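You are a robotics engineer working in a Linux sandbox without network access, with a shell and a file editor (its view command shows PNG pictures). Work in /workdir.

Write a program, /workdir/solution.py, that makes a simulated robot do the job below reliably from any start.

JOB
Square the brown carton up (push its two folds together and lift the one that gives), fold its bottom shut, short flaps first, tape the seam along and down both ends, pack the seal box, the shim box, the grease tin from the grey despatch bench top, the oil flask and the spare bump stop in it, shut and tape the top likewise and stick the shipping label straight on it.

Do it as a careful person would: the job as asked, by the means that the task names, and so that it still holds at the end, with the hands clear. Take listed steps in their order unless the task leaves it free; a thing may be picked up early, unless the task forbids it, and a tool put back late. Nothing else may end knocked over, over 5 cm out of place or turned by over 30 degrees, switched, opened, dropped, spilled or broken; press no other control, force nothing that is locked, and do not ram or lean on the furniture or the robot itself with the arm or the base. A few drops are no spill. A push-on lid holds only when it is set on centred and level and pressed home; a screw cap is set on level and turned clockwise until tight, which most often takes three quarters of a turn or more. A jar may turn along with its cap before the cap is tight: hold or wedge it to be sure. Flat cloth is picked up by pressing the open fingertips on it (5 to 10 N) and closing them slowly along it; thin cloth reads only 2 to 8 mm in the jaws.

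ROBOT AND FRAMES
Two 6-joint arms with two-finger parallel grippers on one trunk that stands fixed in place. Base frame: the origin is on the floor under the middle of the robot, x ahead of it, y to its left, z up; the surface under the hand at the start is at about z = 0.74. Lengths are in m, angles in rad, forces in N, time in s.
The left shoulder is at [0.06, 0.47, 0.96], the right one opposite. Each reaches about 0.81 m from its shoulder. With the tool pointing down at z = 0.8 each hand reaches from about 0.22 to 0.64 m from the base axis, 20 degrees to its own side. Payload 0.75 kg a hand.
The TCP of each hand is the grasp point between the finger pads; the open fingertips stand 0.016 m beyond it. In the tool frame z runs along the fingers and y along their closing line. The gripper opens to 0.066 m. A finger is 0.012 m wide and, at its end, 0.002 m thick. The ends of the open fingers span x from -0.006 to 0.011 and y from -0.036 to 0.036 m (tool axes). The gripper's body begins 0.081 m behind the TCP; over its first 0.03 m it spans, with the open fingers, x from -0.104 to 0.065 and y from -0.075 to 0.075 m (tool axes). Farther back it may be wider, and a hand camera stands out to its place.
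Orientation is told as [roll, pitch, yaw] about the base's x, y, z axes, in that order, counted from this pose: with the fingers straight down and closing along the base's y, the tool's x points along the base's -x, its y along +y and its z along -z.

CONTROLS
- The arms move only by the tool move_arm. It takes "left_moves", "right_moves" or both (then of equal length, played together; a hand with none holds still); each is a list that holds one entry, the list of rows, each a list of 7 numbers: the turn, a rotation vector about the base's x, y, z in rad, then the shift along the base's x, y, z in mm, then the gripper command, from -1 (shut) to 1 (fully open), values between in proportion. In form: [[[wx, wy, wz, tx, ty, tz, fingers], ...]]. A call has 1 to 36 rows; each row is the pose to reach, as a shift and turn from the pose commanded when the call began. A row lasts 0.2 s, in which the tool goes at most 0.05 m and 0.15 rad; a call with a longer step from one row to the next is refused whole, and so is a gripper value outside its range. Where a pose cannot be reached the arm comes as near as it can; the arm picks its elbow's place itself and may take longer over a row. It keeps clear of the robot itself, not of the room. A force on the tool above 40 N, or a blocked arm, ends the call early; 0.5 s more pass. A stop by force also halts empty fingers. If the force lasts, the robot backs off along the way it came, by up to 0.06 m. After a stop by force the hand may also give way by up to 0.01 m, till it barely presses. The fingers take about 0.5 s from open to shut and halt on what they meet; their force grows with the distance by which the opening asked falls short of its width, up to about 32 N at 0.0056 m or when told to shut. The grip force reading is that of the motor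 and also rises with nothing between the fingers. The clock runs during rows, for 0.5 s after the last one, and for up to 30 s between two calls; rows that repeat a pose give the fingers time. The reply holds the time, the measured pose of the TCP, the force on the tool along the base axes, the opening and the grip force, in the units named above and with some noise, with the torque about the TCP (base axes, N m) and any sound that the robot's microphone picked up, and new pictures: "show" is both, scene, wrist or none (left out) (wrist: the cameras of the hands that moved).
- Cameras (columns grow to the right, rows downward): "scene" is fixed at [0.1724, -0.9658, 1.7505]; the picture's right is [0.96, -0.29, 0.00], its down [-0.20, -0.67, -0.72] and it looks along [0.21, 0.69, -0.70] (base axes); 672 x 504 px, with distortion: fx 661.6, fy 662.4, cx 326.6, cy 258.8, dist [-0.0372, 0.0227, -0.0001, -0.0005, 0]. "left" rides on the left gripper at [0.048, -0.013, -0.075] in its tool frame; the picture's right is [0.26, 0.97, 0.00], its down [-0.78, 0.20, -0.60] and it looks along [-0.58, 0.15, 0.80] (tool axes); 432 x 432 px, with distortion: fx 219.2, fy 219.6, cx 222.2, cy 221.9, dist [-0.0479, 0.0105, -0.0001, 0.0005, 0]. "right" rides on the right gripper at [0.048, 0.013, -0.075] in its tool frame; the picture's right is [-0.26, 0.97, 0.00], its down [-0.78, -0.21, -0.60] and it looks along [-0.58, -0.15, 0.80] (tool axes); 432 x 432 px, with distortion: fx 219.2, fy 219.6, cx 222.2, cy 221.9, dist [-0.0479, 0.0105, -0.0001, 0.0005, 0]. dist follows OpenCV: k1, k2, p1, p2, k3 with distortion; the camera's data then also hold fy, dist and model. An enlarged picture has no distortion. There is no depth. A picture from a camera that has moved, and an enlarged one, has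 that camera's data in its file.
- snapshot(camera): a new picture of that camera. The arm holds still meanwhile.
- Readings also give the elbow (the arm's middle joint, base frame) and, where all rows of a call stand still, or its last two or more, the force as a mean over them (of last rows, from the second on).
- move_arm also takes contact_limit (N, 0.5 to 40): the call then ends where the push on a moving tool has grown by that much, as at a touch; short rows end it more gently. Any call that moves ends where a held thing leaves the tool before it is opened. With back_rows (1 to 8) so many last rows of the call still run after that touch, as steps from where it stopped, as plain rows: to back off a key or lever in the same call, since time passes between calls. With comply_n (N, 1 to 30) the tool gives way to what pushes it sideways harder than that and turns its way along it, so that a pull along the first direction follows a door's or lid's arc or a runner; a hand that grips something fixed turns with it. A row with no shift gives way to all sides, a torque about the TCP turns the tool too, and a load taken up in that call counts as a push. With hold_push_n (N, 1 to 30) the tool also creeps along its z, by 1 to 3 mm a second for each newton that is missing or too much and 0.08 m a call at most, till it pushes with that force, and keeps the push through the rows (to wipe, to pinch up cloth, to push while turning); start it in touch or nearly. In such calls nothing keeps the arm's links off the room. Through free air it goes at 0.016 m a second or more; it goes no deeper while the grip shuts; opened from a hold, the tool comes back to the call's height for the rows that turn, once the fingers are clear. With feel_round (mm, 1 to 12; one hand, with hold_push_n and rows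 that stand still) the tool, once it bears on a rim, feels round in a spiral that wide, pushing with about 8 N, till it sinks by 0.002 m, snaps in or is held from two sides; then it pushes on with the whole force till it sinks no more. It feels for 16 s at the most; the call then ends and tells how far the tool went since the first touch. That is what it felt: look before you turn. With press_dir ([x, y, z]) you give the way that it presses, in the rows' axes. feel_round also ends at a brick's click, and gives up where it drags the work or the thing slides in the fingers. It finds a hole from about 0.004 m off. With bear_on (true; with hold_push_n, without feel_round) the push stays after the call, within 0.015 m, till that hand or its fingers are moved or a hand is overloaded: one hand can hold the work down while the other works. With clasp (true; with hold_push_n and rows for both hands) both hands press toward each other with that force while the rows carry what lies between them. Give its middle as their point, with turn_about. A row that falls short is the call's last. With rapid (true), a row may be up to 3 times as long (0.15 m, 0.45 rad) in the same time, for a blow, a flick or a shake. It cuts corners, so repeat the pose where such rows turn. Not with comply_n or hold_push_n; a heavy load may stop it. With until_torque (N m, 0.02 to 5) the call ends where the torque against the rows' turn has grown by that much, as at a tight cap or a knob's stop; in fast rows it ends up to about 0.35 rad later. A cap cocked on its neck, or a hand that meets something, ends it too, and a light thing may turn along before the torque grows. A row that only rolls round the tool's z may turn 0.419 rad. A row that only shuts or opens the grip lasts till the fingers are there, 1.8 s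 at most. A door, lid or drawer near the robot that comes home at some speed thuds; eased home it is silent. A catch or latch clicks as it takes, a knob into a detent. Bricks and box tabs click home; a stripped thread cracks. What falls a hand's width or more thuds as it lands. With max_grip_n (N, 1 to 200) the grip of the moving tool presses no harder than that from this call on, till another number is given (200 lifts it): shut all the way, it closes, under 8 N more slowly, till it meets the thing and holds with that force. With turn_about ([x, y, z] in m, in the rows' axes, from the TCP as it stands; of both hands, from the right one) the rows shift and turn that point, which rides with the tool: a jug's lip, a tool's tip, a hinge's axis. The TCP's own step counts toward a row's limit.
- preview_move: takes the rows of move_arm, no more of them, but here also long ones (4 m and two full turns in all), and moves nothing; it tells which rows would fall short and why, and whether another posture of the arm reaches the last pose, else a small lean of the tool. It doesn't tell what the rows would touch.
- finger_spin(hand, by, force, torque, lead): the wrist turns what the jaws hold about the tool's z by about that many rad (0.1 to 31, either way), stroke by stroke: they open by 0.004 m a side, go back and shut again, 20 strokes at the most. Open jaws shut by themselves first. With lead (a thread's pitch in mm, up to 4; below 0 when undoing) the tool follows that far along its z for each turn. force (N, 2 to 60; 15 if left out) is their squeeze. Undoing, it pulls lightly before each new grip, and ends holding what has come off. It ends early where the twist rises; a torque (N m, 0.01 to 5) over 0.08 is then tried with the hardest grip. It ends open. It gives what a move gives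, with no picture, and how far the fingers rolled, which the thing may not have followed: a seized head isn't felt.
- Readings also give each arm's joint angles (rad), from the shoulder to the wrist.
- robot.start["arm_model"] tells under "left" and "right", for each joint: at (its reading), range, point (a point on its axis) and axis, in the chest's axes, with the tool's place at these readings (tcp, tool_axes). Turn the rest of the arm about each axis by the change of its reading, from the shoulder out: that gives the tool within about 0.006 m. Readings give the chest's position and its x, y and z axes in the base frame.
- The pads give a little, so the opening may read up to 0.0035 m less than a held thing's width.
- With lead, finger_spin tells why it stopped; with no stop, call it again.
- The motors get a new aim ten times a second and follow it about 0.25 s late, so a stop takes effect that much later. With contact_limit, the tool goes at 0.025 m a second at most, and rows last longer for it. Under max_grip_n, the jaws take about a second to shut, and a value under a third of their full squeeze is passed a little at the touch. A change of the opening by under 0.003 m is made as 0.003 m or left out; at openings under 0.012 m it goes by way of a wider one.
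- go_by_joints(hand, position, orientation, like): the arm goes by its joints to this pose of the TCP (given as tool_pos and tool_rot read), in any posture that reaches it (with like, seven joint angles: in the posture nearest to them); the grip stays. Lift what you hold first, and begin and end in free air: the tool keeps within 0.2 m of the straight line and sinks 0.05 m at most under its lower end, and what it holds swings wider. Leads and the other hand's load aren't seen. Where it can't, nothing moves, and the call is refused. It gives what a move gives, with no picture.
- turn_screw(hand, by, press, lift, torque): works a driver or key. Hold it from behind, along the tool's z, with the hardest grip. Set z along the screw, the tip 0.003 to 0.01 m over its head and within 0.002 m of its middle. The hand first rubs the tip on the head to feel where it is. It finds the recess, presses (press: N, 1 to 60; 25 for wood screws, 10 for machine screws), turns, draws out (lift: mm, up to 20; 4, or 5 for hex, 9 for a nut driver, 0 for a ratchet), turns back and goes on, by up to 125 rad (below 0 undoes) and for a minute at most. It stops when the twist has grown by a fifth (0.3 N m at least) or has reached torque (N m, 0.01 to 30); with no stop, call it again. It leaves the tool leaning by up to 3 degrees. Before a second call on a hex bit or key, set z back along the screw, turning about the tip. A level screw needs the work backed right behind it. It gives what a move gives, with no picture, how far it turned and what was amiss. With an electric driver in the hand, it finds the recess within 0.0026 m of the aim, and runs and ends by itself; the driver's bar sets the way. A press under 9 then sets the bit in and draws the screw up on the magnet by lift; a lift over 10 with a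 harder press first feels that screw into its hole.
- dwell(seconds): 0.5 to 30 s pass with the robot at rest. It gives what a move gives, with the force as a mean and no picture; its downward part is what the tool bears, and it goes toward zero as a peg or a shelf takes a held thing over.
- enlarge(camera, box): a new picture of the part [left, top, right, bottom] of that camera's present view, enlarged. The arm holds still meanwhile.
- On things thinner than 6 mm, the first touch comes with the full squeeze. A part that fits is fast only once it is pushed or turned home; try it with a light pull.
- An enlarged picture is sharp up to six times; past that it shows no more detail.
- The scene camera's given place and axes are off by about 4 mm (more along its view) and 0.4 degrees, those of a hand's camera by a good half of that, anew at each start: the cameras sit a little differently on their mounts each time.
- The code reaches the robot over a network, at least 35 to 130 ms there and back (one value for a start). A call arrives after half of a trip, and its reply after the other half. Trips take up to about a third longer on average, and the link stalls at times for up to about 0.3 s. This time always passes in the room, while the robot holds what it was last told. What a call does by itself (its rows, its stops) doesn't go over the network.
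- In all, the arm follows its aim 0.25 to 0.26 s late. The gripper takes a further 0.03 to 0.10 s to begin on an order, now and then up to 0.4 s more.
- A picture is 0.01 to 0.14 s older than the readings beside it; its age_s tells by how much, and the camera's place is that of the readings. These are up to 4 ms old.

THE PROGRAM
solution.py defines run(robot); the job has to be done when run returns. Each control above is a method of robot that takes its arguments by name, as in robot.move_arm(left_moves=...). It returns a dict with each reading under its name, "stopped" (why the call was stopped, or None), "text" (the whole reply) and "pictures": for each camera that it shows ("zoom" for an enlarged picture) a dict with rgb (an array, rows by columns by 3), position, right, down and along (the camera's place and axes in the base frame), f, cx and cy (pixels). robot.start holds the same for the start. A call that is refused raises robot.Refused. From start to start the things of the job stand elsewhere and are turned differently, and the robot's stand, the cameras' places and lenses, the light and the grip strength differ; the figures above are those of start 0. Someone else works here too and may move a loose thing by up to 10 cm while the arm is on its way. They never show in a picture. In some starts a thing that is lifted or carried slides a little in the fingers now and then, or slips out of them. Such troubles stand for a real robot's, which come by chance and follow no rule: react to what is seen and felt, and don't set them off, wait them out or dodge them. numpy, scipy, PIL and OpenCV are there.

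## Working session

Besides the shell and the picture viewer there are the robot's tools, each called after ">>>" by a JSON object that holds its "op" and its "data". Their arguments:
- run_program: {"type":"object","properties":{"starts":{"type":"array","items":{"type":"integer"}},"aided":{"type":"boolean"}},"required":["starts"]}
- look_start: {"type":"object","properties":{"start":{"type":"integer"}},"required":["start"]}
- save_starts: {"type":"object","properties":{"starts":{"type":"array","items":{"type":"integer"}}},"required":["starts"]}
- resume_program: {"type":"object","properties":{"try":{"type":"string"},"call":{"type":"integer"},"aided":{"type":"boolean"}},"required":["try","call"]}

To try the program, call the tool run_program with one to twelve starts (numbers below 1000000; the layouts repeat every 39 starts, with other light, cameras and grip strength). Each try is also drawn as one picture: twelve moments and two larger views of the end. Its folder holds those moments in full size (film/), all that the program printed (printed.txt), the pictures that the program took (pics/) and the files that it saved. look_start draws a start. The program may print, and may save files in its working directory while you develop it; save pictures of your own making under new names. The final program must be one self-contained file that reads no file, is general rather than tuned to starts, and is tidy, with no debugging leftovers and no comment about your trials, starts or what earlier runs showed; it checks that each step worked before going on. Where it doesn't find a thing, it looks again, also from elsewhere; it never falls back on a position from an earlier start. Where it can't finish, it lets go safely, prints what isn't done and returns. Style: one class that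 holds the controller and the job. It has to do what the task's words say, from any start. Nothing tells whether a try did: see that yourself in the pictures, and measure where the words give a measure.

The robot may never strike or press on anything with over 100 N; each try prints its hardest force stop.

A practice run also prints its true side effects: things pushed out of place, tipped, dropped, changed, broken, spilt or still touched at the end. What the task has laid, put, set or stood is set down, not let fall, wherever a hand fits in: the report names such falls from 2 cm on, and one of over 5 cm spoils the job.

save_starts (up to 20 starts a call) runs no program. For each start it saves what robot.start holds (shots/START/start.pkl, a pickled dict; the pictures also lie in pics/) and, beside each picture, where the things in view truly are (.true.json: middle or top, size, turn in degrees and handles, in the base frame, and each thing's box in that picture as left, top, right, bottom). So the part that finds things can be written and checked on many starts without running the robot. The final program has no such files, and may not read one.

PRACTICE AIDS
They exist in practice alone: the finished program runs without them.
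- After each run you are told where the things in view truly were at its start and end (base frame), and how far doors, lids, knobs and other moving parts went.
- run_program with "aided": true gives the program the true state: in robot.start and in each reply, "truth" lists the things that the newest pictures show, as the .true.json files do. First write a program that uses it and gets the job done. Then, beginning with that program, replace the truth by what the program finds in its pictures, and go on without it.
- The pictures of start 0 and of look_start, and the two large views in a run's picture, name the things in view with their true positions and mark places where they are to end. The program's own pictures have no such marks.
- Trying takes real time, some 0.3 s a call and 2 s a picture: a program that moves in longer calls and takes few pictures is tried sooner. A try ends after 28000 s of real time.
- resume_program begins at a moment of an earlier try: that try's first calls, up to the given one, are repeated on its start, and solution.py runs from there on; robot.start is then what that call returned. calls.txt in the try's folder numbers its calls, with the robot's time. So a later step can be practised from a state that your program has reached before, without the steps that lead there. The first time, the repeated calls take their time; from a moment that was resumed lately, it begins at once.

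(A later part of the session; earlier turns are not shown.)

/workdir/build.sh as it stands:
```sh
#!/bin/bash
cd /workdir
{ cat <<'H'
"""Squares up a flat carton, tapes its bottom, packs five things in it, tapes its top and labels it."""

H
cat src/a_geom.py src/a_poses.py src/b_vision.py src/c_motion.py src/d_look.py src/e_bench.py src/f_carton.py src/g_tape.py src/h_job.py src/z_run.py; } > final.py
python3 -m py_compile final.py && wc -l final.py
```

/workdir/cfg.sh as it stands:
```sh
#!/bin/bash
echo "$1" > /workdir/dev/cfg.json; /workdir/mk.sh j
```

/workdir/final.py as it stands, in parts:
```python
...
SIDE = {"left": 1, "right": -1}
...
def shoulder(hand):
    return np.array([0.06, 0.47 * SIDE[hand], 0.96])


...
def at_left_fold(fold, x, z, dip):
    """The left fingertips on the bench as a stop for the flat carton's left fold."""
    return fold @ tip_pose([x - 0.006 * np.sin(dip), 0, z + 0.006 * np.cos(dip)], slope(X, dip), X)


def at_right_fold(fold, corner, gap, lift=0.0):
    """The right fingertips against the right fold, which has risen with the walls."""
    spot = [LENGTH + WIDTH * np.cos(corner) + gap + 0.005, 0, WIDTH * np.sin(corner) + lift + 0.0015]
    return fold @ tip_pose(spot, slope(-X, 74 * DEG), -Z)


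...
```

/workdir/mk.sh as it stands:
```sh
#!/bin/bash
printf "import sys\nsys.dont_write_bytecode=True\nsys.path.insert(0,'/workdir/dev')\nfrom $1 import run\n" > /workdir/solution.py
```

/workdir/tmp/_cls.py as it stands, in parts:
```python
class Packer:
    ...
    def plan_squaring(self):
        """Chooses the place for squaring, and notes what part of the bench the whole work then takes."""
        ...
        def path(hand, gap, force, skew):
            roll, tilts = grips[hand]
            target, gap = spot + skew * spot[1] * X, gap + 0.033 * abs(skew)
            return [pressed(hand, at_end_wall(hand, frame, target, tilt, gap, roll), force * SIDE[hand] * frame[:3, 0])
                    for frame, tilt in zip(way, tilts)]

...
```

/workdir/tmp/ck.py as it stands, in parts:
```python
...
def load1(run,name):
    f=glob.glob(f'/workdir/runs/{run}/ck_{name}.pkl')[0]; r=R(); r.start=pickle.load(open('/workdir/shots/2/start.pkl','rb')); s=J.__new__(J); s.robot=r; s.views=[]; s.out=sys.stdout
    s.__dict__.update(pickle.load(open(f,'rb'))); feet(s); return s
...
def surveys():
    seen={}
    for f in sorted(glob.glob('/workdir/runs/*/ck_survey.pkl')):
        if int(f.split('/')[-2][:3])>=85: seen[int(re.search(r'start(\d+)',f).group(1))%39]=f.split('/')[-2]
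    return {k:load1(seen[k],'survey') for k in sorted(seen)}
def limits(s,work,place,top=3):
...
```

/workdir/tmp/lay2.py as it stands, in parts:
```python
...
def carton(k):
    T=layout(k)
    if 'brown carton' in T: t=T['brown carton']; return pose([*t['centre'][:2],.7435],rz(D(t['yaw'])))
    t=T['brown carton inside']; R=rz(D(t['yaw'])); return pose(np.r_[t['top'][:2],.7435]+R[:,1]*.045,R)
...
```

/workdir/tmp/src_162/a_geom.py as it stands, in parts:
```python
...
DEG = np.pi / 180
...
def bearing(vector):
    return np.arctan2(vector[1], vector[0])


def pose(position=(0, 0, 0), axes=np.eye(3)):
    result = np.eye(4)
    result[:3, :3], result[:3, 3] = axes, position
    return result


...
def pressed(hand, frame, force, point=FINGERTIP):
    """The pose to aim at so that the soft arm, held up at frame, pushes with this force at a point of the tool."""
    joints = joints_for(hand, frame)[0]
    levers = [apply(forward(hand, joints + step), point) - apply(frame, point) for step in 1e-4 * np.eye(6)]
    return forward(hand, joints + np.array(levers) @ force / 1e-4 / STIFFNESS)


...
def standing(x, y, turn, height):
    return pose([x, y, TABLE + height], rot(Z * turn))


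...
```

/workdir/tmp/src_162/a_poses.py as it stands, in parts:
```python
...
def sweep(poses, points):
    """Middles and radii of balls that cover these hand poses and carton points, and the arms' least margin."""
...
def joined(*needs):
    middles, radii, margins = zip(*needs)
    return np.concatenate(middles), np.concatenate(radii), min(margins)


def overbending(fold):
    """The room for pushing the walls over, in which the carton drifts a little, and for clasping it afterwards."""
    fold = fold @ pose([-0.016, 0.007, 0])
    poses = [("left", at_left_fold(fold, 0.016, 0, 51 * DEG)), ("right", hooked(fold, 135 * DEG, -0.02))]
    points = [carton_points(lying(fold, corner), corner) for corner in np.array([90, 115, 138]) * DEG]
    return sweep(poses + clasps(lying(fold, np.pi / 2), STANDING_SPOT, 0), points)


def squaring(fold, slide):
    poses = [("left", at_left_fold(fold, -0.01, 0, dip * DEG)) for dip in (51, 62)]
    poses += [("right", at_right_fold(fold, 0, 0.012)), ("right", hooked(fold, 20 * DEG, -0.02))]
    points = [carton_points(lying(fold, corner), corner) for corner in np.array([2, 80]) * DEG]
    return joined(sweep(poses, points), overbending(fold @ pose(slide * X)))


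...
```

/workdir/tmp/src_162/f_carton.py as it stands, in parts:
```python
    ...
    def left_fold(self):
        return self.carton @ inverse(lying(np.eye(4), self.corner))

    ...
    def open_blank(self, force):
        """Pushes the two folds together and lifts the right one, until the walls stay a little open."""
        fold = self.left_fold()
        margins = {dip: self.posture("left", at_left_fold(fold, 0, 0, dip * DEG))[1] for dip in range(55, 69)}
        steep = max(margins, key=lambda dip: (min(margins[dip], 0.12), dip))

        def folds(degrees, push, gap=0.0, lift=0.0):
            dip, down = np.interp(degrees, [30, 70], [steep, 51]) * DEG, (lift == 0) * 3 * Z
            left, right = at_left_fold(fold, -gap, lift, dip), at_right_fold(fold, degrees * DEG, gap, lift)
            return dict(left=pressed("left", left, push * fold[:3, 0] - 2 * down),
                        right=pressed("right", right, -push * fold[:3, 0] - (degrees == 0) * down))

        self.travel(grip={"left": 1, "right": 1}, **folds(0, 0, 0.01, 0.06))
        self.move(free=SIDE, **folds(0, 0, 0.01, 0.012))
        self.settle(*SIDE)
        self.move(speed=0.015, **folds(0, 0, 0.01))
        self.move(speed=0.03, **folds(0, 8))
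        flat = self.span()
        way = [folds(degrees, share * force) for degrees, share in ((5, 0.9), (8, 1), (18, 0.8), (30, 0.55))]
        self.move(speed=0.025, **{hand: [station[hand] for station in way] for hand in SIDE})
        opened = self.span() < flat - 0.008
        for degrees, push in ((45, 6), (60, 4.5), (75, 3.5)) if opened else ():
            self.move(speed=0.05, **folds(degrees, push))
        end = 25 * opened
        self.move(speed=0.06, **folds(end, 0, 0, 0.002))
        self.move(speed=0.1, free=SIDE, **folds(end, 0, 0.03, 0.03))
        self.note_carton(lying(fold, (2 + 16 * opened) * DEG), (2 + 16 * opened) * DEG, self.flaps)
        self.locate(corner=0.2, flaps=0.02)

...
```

View /workdir/runs/163_start148/film.png

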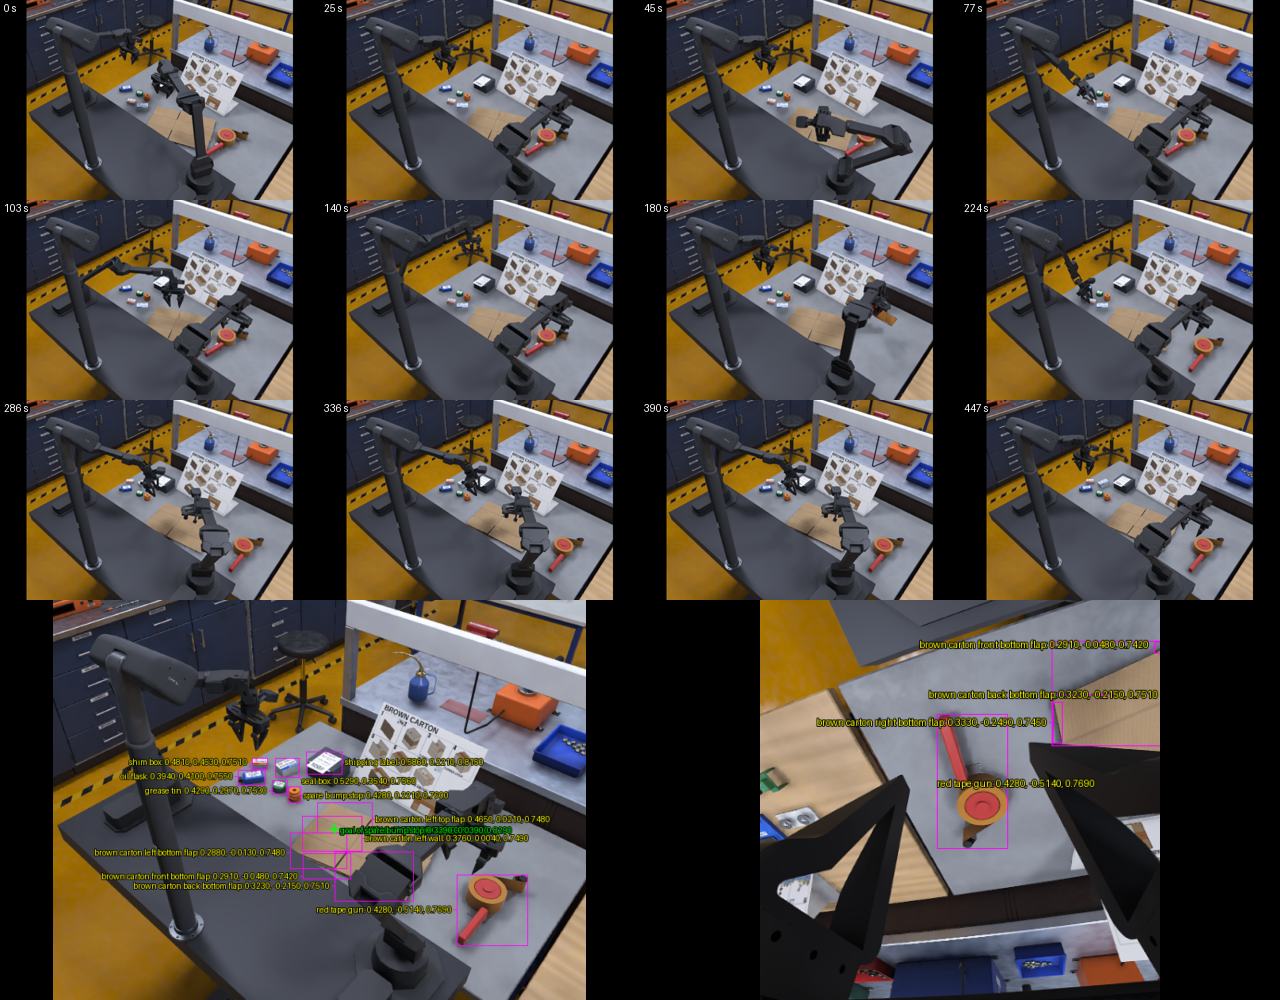

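View /workdir/tmp/v1.png

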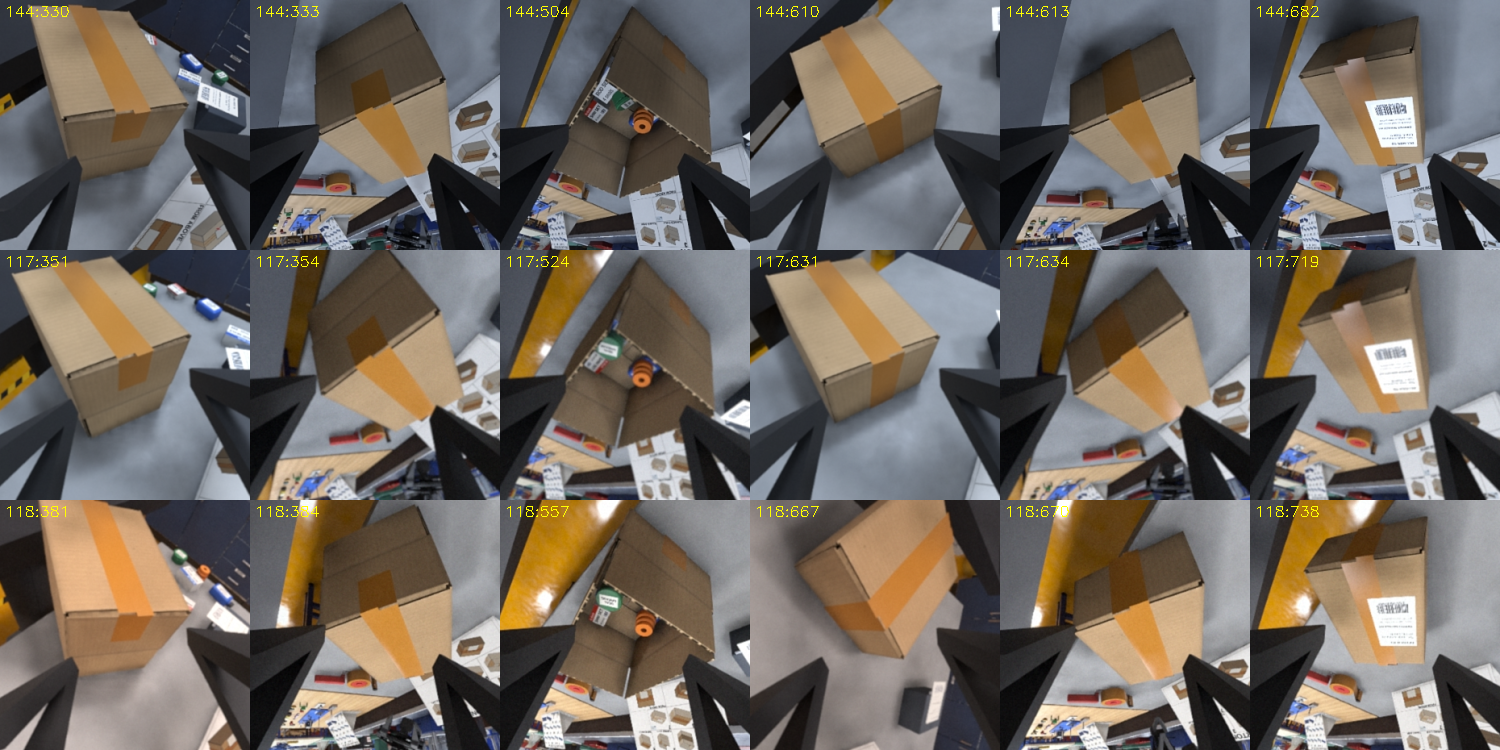

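View /workdir/tmp/v2.png

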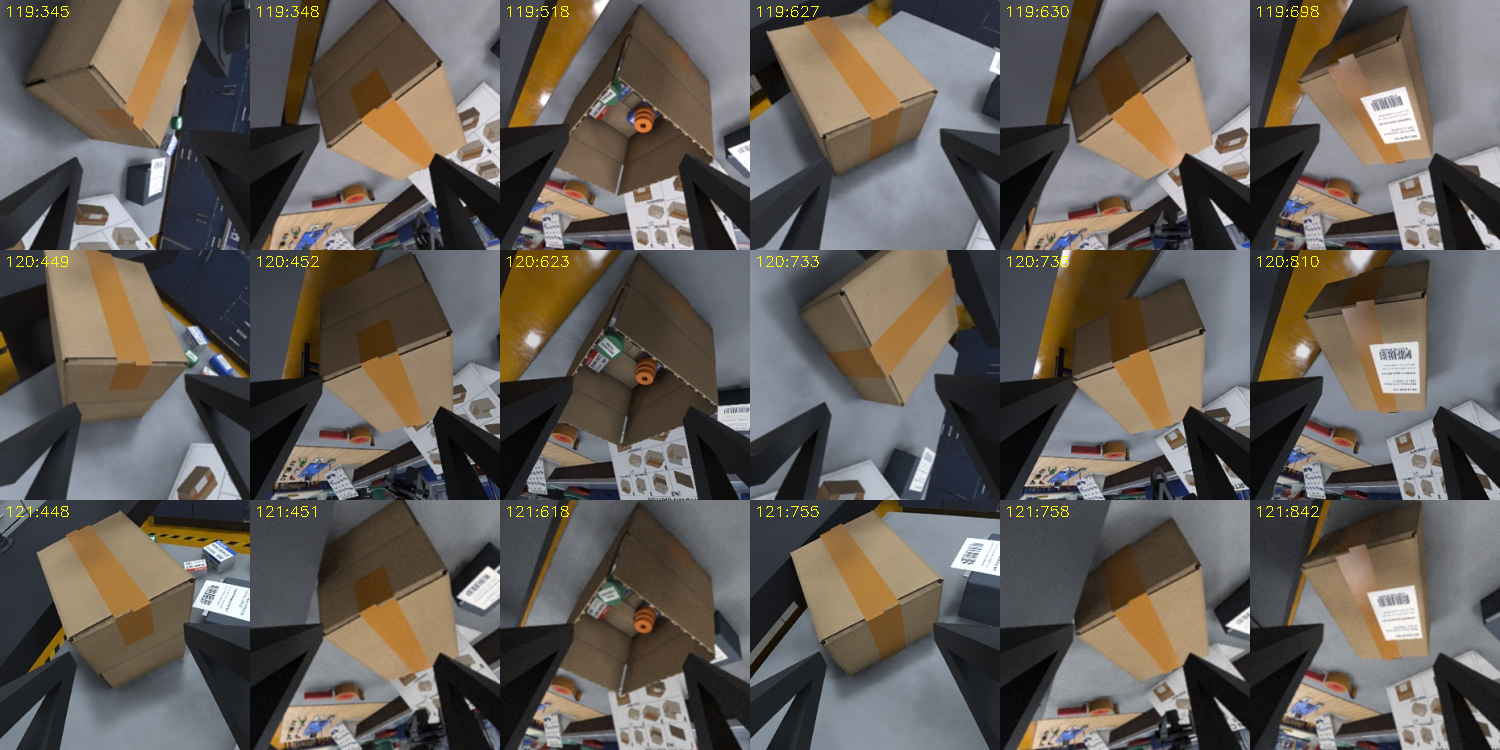

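View /workdir/tmp/v3.png

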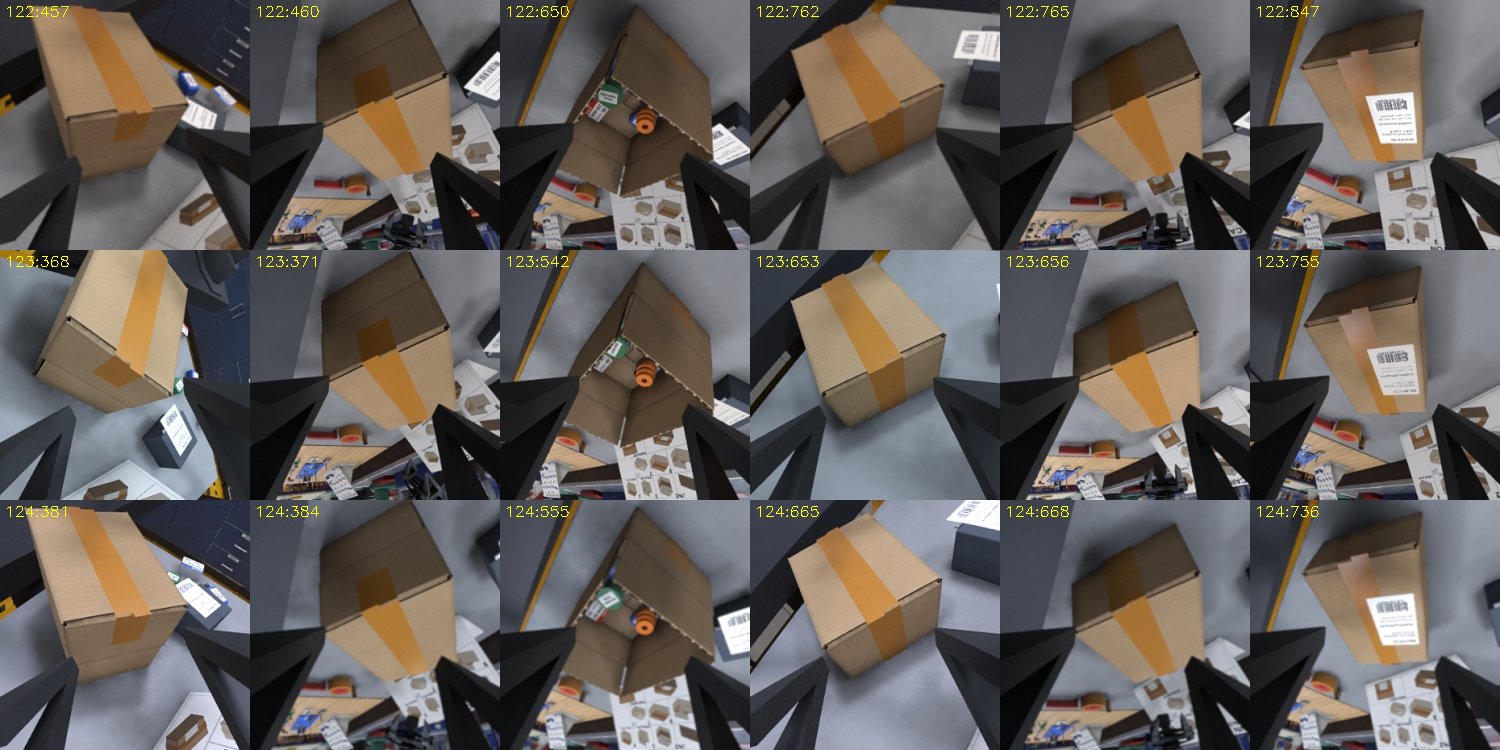

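```bash
cd /workdir && grep -n "def pressed" -A14 src/a_geom.py; grep -l "was blocked" runs/*/log.txt runs/*/printed.txt 2>/dev/null | tr '\n' ' '; grep -h -A1 "was blocked" runs/1[0-9][0-9]*/log.txt | cut -c1-200 | head -12; python3 - <<'E'
import sys; sys.path.insert(0,'/workdir/tmp')
from ck import *
def lead(fold,F=16):
    out=[]
    for h,f,d in (('right',at_right_fold(fold,8*DEG,0),-1),('left',at_left_fold(fold,0,0,62*DEG),1)):
        out.append(round(1e3*np.linalg.norm((pressed(h,f,d*F*fold[:3,0])-f)[:3,3])))
    return out
for k,s in surveys().items():
    P=s.fold_place; print(k,f'({P[0,3]:.2f},{P[1,3]:.2f},{bearing(P[:,0])/DEG:.0f})',lead(P),end=' | ')
P=standing(.383,-.031,-79*DEG,0)@pose([-.12,0,0]); print('\n148',P[:2,3],lead(P),lead(P,14),lead(P,19))
P=standing(.366,-.101,-90*DEG,0)@pose([-.205,0,0]); print('70',P[:2,3],lead(P))
E
```

```text
275:def pressed(hand, frame, force, point=FINGERTIP):
276-    """The pose to aim at so that the soft arm, held up at frame, pushes with this force at a point of the tool."""
277-    joints = joints_for(hand, frame)[0]
278-    levers = [apply(forward(hand, joints + step), point) - apply(frame, point) for step in 1e-4 * np.eye(6)]
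279-    return forward(hand, joints + np.array(levers) @ force / 1e-4 / STIFFNESS)
280-
281-
282-def leaned(hand, frame):
283-    """The pose, leaned about its TCP as far as the arm's length asks, or to keep the wrist bent."""
284-    for _ in range(45):
285-        joints, home = joints_for(hand, frame)[0], shoulder(hand) - frame[:3, 3]
286-        if np.linalg.norm(apply(frame, -0.2 * Z) - shoulder(hand)) > 0.585 or joints[1] > 1.17:
287-            axis = np.cross(home, frame[:3, 2])
288-        elif joints[4] < 0.3:
289-            axis = np.cross(home, Z)
runs/022_start21/log.txt runs/030_start21/log.txt runs/056_start0/log.txt runs/100_start10/log.txt runs/100_start7/log.txt runs/105_start14/log.txt runs/114_start25/log.txt runs/146_start64/printed.txt runs/163_start148/printed.txt [442 722] text stopped in row 3 (left hand): the arm was blocked (hand on something outside); the commanded pose is now the measured one
[442 722] RECOVER a move was stopped (stopped in row 3 (left hand): the arm was blocked (hand on something outside); the commanded pose is now the measured one) ['attempt', 'square', 'open_blank', 'mo
[442 722] L [ 0.355 -0.037  0.755] e[0. 0. 0.] F[-4  6  0] o0.0660 R [ 0.281 -0.466  0.779] e[0. 0. 0.] F[-1 -1 -1] o0.0660
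[442 722] TROUBLE a move was stopped (stopped in row 3 (left hand): the arm was blocked (hand on something outside); the commanded pose is now the measured one) ['attempt', 'square', 'open_blank', 'mo
[442 722] L [ 0.355 -0.037  0.755] e[0. 0. 0.] F[-4  6  0] o0.0660 R [ 0.281 -0.466  0.779] e[0. 0. 0.] F[-1 -1 -1] o0.0660
--
[341 541] text stopped in row 8 (left hand): the arm was blocked (hand on something outside); the commanded pose is now the measured one
[341 541] RECOVER a move was stopped (stopped in row 8 (left hand): the arm was blocked (hand on something outside); the commanded pose is now the measured one) ['attempt', 'square', 'open_blank', 'mo
[341 541] L [ 0.373 -0.002  0.756] e[0. 0. 0.] F[ 4 -5  0] o0.0660 R [ 0.309 -0.433  0.771] e[0. 0. 0.] F[ 3 -2  0] o0.0660
--
[703 1228] text stopped in row 6 (left hand): the arm was blocked (hand on something outside); the commanded pose is now the measured one
[703 1228] RECOVER a move was stopped (stopped in row 6 (left hand): the arm was blocked (hand on something outside); the commanded pose is now the measured one) ['attempt', 'label', 'take_label', 'mo
0 (0.36,0.04,-90) [33, 52] | 1 (0.39,0.04,-90) [39, 59] | 2 (0.36,0.04,-90) [33, 52] | 3 (0.39,0.04,-90) [39, 59] | 4 (0.34,-0.08,-90) [29, 58] | 5 (0.34,-0.02,-82) [41, 41] | 6 (0.36,0.02,-90) [32, 53] | 7 (0.34,-0.04,-90) [28, 54] | 8 (0.36,0.04,-90) [33, 52] | 9 (0.34,0.02,-90) [28, 49] | 10 (0.32,-0.06,-90) [25, 52] | 11 (0.36,0.08,-90) [34, 48] | 12 (0.36,0.10,-90) [35, 47] | 13 (0.34,0.02,-90) [28, 49] | 14 (0.34,0.04,-90) [29, 47] | 15 (0.36,0.10,-90) [35, 47] | 16 (0.34,0.04,-90) [29, 47] | 17 (0.34,0.02,-82) [42, 39] | 18 (0.36,-0.06,-90) [32, 61] | 19 (0.36,0.06,-90) [33, 50] | 20 (0.36,0.04,-90) [33, 52] | 21 (0.34,0.08,-90) [30, 44] | 22 (0.36,0.04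,-90) [33, 52] | 23 (0.36,0.06,-90) [33, 50] | 25 (0.44,0.04,-90) [51, 71] | 27 (0.36,0.04,-90) [33, 52] | 28 (0.36,0.04,-90) [33, 52] | 29 (0.34,-0.02,-90) [28, 52] | 30 (0.36,0.04,-90) [33, 52] | 31 (0.34,-0.04,-90) [28, 54] | 37 (0.34,-0.02,-90) [28, 52] | 
148 [0.36  0.087] [56, 37] [49, 32] [67, 44]
70 [0.366 0.104] [36, 48]
```

```bash
cd /workdir && cat runs/146_start64/printed.txt | cut -c1-150; ./cfg.sh '{"stop":"square","fatal":1,"verbose":["square"]}'
```

```text
At 295 s: a move was stopped (stopped in row 10 (right hand): the arm was blocked (hand on something outside); the commanded pose is now the measured 
At 338 s: a move was stopped (stopped in row 11 (left hand): the arm was blocked (hand on something outside); the commanded pose is now the measured o
The carton is packed, taped and labelled.
```

>>> {"op": "run_program", "data": {"starts": [148], "aided": true}}

```text
start 148: the program ran to its end; ended at 372 s after 203 calls; force stops 0; side effects: none; picture: runs/164_start148/film.png
truly, at the start (base frame, m): seal box middle [0.333, 0.176, 0.756], turned 134.0 degrees; brown carton inside top [0.295, -0.056, 0.828], turned -69.0 degrees; shim box middle [0.325, 0.276, 0.751], turned 116.0 degrees; grease tin middle [0.429, 0.297, 0.753], turned 110.0 degrees; oil flask middle [0.394, 0.41, 0.755], turned 146.0 degrees; spare bump stop middle [0.428, 0.221, 0.76], turned 98.0 degrees; shipping label middle [0.586, 0.221, 0.815], turned -87.0 degrees; brown carton left bottom flap middle [0.24, -0.039, 0.749], turned to 0.0 degrees (shut 90.0, open 0.0); brown carton left wall middle [0.325, -0.007, 0.749], turned to 2.0 degrees (shut 90.0, open 0.0); brown carton front bottom flap middle [0.249, -0.073, 0.742],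 turned to 0.0 degrees (shut 90.0, open 0.0); brown carton left top flap middle [0.409, 0.024, 0.749], turned to 0.0 degrees (shut 90.0, open 0.0); brown carton front top flap middle [0.425, -0.007, 0.742], turned to 0.0 degrees (shut 90.0, open 0.0); brown carton back bottom flap middle [0.309, -0.232, 0.752], turned to 0.0 degrees (shut 90.0, open 0.0); brown carton back wall middle [0.397, -0.199, 0.752], turned to 178.0 degrees (shut 90.0, open 0.0); label feeder middle [0.612, 0.222, 0.777], turned -87.0 degrees; brown carton right bottom flap middle [0.325, -0.264, 0.745], turned to -0.0 degrees (shut 90.0, open 0.0)
truly, at the end (base frame, m): brown carton middle [0.371, -0.07, 0.742], turned -78.0 degrees; seal box middle [0.535, 0.356, 0.756], turned 167.0 degrees; shim box middle [0.484, 0.453, 0.751], turned 170.0 degrees; grease tin middle [0.429, 0.297, 0.753], turned 110.0 degrees; oil flask middle [0.394, 0.41, 0.755], turned 146.0 degrees; spare bump stop middle [0.428, 0.221, 0.76], turned 98.0 degrees; shipping label middle [0.586, 0.221, 0.815], turned -87.0 degrees; brown carton left bottom flap middle [0.257, 0.035, 0.828], turned to 0.0 degrees (shut 90.0, open 0.0); brown carton left wall middle [0.345, 0.053, 0.828], turned to 93.0 degrees (shut 90.0, open 0.0); brown carton left top flap middle [0.434, 0.071, 0.829], turned to 0.8 degrees (shut 90.0, open 0.0); brown carton back bottom flap middle [0.278, -0.081, 0.915], turned to 0.0 degrees (shut 90.0, open 0.0); brown carton back wall middle [0.369, -0.062, 0.915], turned to 87.0 degrees (shut 90.0, open 0.0); red tape gun middle [0.427, -0.513, 0.769], turned 1.0 degrees; brown carton right bottom flap middle [0.307, -0.204, 0.828], turned to -0.0 degrees (shut 90.0, open 0.0); brown carton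 back top flap middle [0.461, -0.042, 0.915], turned to 0.0 degrees (shut 90.0, open 0.0); brown carton right wall middle [0.395, -0.185, 0.829], turned to 93.0 degrees (shut 90.0, open 0.0)
truly, parts that move: brown carton left bottom flap turns from 90 (shut) to 0 (open) degrees: 0 at the start, 0 to 0 on the way, 0 at the end; brown carton left wall turns from 90 (shut) to 0 (open) degrees: 2 at the start, 2 to 135 on the way, 93 at the end; brown carton front bottom flap turns from 90 (shut) to 0 (open) degrees: 0 at the start, 0 to 0.3 on the way, 0.3 at the end; brown carton left top flap turns from 90 (shut) to 0 (open) degrees: 0 at the start, 0 to 1.1 on the way, 0.8 at the end; brown carton front top flap turns from 90 (shut) to 0 (open) degrees: 0 at the start, 0 to 0.1 on the way, 0.1 at the end; brown carton back bottom flap turns from 90 (shut) to 0 (open) degrees: 0 at the start, 0 to 0 on the way, 0 at the end; brown carton back wall turns from 90 (shut) to 0 (open) degrees: 178 at the start, 45 to 178 on the way, 87 at the end; brown carton right bottom flap turns from 90 (shut) to 0 (open) degrees: -0 at the start, -0 to -0 on the way, -0 at the end
```

```bash
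cd /workdir && cp final.py solution.py; grep -vE "share|find (seal|shim|grease|oil|spare|tape)|press_along|views_of" runs/164_start148/log.txt | cut -c1-210
```

```text
[62 110] find label [0.588 0.225] 3 err [2. 4.] 0 
[62 110] plan (0.40,0.10,-74) (0.36,-0.10,-38) (0.39,-0.01,-75) slide 0.04 t5 edges 0.24 0.50 fit [42, 0, 0]
[63 122] CK survey 63 real 96
[111 209] CK gun0 111 real 78
[127 230] set_down left shim box [0.482 0.46 ]
[147 257] set_down left seal box [0.532 0.36 ]
[154 270] CK clear 154 real 56
[167 289] locate [ 0.388 -0.119] -81 err [ 3.  4. -1.  0.] moved [-1.  4.  1.] th 1/2 [0 0 1 0] [0 0 0 0 0 0 0 0]
[169 296]   open_blank 0.4417 L [0.352 0.107 0.77 ] e[-1. -0.  1.] F[ 0 -1  3] o0.0659 R [ 0.421 -0.34   0.769] e[-0. -1. -1.] F[0 0 4] o0.0657
[170 298]   open_blank 0.4462 L [0.35  0.111 0.754] e[1. 1. 4.] F[-6  6 15] o0.0652 R [ 0.42  -0.34   0.756] e[ 1. -0. -0.] F[-1 -1  6] o0.0655
[171 300]   open_blank 0.4176 L [0.356 0.103 0.755] e[16. 18. -1.] F[-10  22  13] o0.0659 R [ 0.415 -0.321  0.756] e[  6. -14.  -1.] F[ -7 -11   7] o0.0659
[172 305]   open_blank 0.4015 L [0.355 0.099 0.754] e[15. 16. -2.] F[-1  9  8] o0.0659 R [ 0.415 -0.298  0.845] e[ 10. -18.   1.] F[-1 -9 -3] o0.0659
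[173 307]   open_blank 0.3820 L [0.355 0.1   0.754] e[12.  9.  1.] F[ 4  3 -2] o0.0659 R [ 0.41 -0.27  0.88] e[ 6. -8.  1.] F[ 0 -5 -3] o0.0659
[174 308]   open_blank 0.3581 L [0.353 0.1   0.753] e[9. 6. 2.] F[-2  7 10] o0.0657 R [ 0.404 -0.235  0.907] e[ 5. -4.  0.] F[ 1 -2 -5] o0.0659
[175 310]   open_blank 0.3307 L [0.353 0.101 0.752] e[7. 4. 2.] F[-2  6 10] o0.0657 R [ 0.397 -0.196  0.923] e[ 3. -2. -0.] F[-7 -6 -1] o0.0659
[176 314]   open_blank 0.4096 L [0.356 0.096 0.76 ] e[ 1. -1.  1.] F[-5  5  3] o0.0659 R [ 0.419 -0.313  0.832] e[2. 1. 0.] F[1 0 4] o0.0657
[177 315]   open_blank 0.4704 L [0.349 0.127 0.786] e[-0. -0. -1.] F[ 6 -6 -6] o0.0659 R [ 0.425 -0.342  0.86 ] e[3. 0. 0.] F[ 1  0 -6] o0.0657
[184 323] locate [ 0.378 -0.116] -79 err [ 2.  4. -1.  0.] moved [-9. -1.  2.] th 20/20 [0 0 1 0] [0 0 0 0 0 0 0 1]
[187 332]   overbend 0.4004 L [0.335 0.109 0.763] e[1. 1. 1.] F[-4  4  4] o0.0659 R [ 0.416 -0.299  0.807] e[-1. -1.  1.] F[ 1 -1  4] o0.0657
[188 334]   overbend 0.3674 L [0.336 0.097 0.753] e[-1.  2. -2.] F[-7 10  8] o0.0659 R [ 0.414 -0.278  0.805] e[ 2. -4. -1.] F[-5 -5  2] o0.0659
[189 338]   overbend 0.2627 L [0.339 0.098 0.752] e[ 2.  3. -2.] F[-5  8  7] o0.0659 R [ 0.389 -0.123  0.917] e[ 7. -0.  9.] F[-3 -6  9] o0.0659
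[190 340]   overbend 0.2612 L [0.349 0.06  0.752] e[ 5.  5. -2.] F[-5  9  5] o0.0659 R [ 0.392 -0.161  0.916] e[2. 1. 8.] F[7 4 5] o0.0659
[191 342]   overbend 0.3464 L [0.315 0.195 0.933] e[-2.  0. -2.] F[ 6 -5 -4] o0.0659 R [ 0.392 -0.161  0.916] e[2. 1. 8.] F[6 4 4] o0.0659
[192 345]   overbend 0.2564 L [0.315 0.195 0.933] e[-2.  1. -2.] F[ 5 -3 -3] o0.0659 R [ 0.377 -0.064  0.872] e[ 7.  0. 11.] F[ -7 -11  15] o0.0657
[194 358]   overbend 0.3524 L [0.315 0.196 0.933] e[-2.  1. -2.] F[ 4 -3 -2] o0.0659 R [ 0.39  -0.167  0.93 ] e[-1.  1. -1.] F[ 8  5 -2] o0.0657
[195 360]   overbend 0.3989 L [0.315 0.196 0.933] e[-3.  1. -2.] F[ 3 -3 -2] o0.0659 R [ 0.4   -0.209  0.989] e[ 1.  1. -0.] F[ 1  2 -5] o0.0657
[201 367] locate [ 0.373 -0.063] -78 err [3. 3. 0. 0.] moved [ 2. 14.  1.] th 93/93 [0 0 1 1] [0 0 0 0 0 0 0 1]
[202 369] CK square 202 real 104
[203 372] END
```

```bash
cd /workdir && python3 - <<'E'
import sys; sys.path.insert(0,'tmp'); from sub import *
sub('src/a_poses.py','''def squaring(fold, slide):
''','''def push_lever(fold):
    """The longer of the two arms' levers about their upright axes, for a push along the flat carton."""
    return max(abs((shoulder(hand) - fold[:3, 3]) @ fold[:3, 1]) for hand in SIDE)


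def squaring(fold, slide):
    """The room for squaring; its margin also counts the lever, since too long a one blocks an arm as it pushes."""
''')
sub('src/a_poses.py','''    return joined(sweep(poses, points), overbending(fold @ pose(slide * X)))''','''    middles, radii, least = joined(sweep(poses, points), overbending(fold @ pose(slide * X)))
    return middles, radii, min(least, 0.14 + 3 * (0.34 - push_lever(fold)))''')
sub('src/f_carton.py','''        fold = self.left_fold()
        margins''','''        fold = self.left_fold()
        force = min(force, 5.4 / push_lever(fold))
        margins''')
E
cat > tmp/t95.py <<'E'
from ck import *
from multiprocessing import Pool
S=surveys(); S['148']=load1('164_start148','gun0'); S['70']=load1('162_start70','gun0')
f=lambda P:f'({P[0,3]:.2f},{P[1,3]:.2f},{bearing(P[:,0])/DEG:.0f})'
def one(k):
    s=S[k]; old=s.fold_place
    if push_lever(old)<.335: return ''
    o=f'{k} edge {s.near_edge:.2f} old {f(old)} lever {push_lever(old):.3f} {limits(s,partial(squaring,slide=s.slide),old)}'
    s.plan_squaring()
    return o+f' -> {f(s.fold_place)} slide {s.slide} lever {push_lever(s.fold_place):.3f} {limits(s,partial(squaring,slide=s.slide),s.fold_place)}'
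with Pool(2) as p: print('\n'.join(x for x in p.map(one,list(S)) if x))
E
cd tmp && python3 t95.py
```

```text
multiprocessing.pool.RemoteTraceback: 
"""
Traceback (most recent call last):
  File "/workdir/tmp/t95.py", line 8, in one
    o=f'{k} edge {s.near_edge:.2f} old {f(old)} lever {push_lever(old):.3f} {limits(s,partial(squaring,slide=s.slide),old)}'
                                                                                                             ^^^^^^^
AttributeError: 'J' object has no attribute 'slide'
"""

The above exception was the direct cause of the following exception:

Traceback (most recent call last):
  File "/workdir/tmp/t95.py", line 11, in <module>
    with Pool(2) as p: print('\n'.join(x for x in p.map(one,list(S)) if x))
                                                  ~~~~~^^^^^^^^^^^^^
AttributeError: 'J' object has no attribute 'slide'
```

```bash
cd /workdir/tmp && sed -i 's/    s=S\[k\]; old=s.fold_place/    s=S[k]; old=s.fold_place; s.slide=getattr(s,"slide",0)/' t95.py && python3 t95.py
```

```text
5 edge 0.18 old (0.34,-0.02,-82) lever 0.340 carton:label -1 carton:label 6 carton:stand 16 -> (0.34,-0.08,-90) slide 0.08 lever 0.280 2r:tape gun 11 0l:joint2 16
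17 edge 0.23 old (0.34,0.02,-82) lever 0.345 carton:label 2 carton:label 6 0l:joint5 19 -> (0.34,0.02,-82) slide 0.04 lever 0.345 carton:label 2 carton:label 6 0l:joint5 19
25 edge 0.33 old (0.44,0.04,-90) lever 0.378  -> (0.42,0.04,-90) slide 0 lever 0.358 
31 edge 0.24 old (0.40,0.10,-74) lever 0.484 2r:tape gun -12 carton:tape gun -9 carton:label 6 -> (0.34,0.10,-90) slide 0 lever 0.280 2r:tape gun -26 3r:tape gun -6 carton:tape gun -2
148 edge 0.24 old (0.36,0.08,-82) lever 0.374  -> (0.36,0.10,-90) slide 0 lever 0.300 
```

```bash
cd /workdir && ./build.sh && awk 'length>120' final.py; diff tmp/final_162.py final.py; cp final.py solution.py; cp final.py tmp/final_165.py
```

```text
2382 final.py
653a654,658
> def push_lever(fold):
>     """The longer of the two arms' levers about their upright axes, for a push along the flat carton."""
>     return max(abs((shoulder(hand) - fold[:3, 3]) @ fold[:3, 1]) for hand in SIDE)
> 
> 
654a660
>     """The room for squaring; its margin also counts the lever, since too long a one blocks an arm as it pushes."""
658c664,665
<     return joined(sweep(poses, points), overbending(fold @ pose(slide * X)))
---
>     middles, radii, least = joined(sweep(poses, points), overbending(fold @ pose(slide * X)))
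>     return middles, radii, min(least, 0.14 + 3 * (0.34 - push_lever(fold)))
1723a1731
>         force = min(force, 5.4 / push_lever(fold))
```

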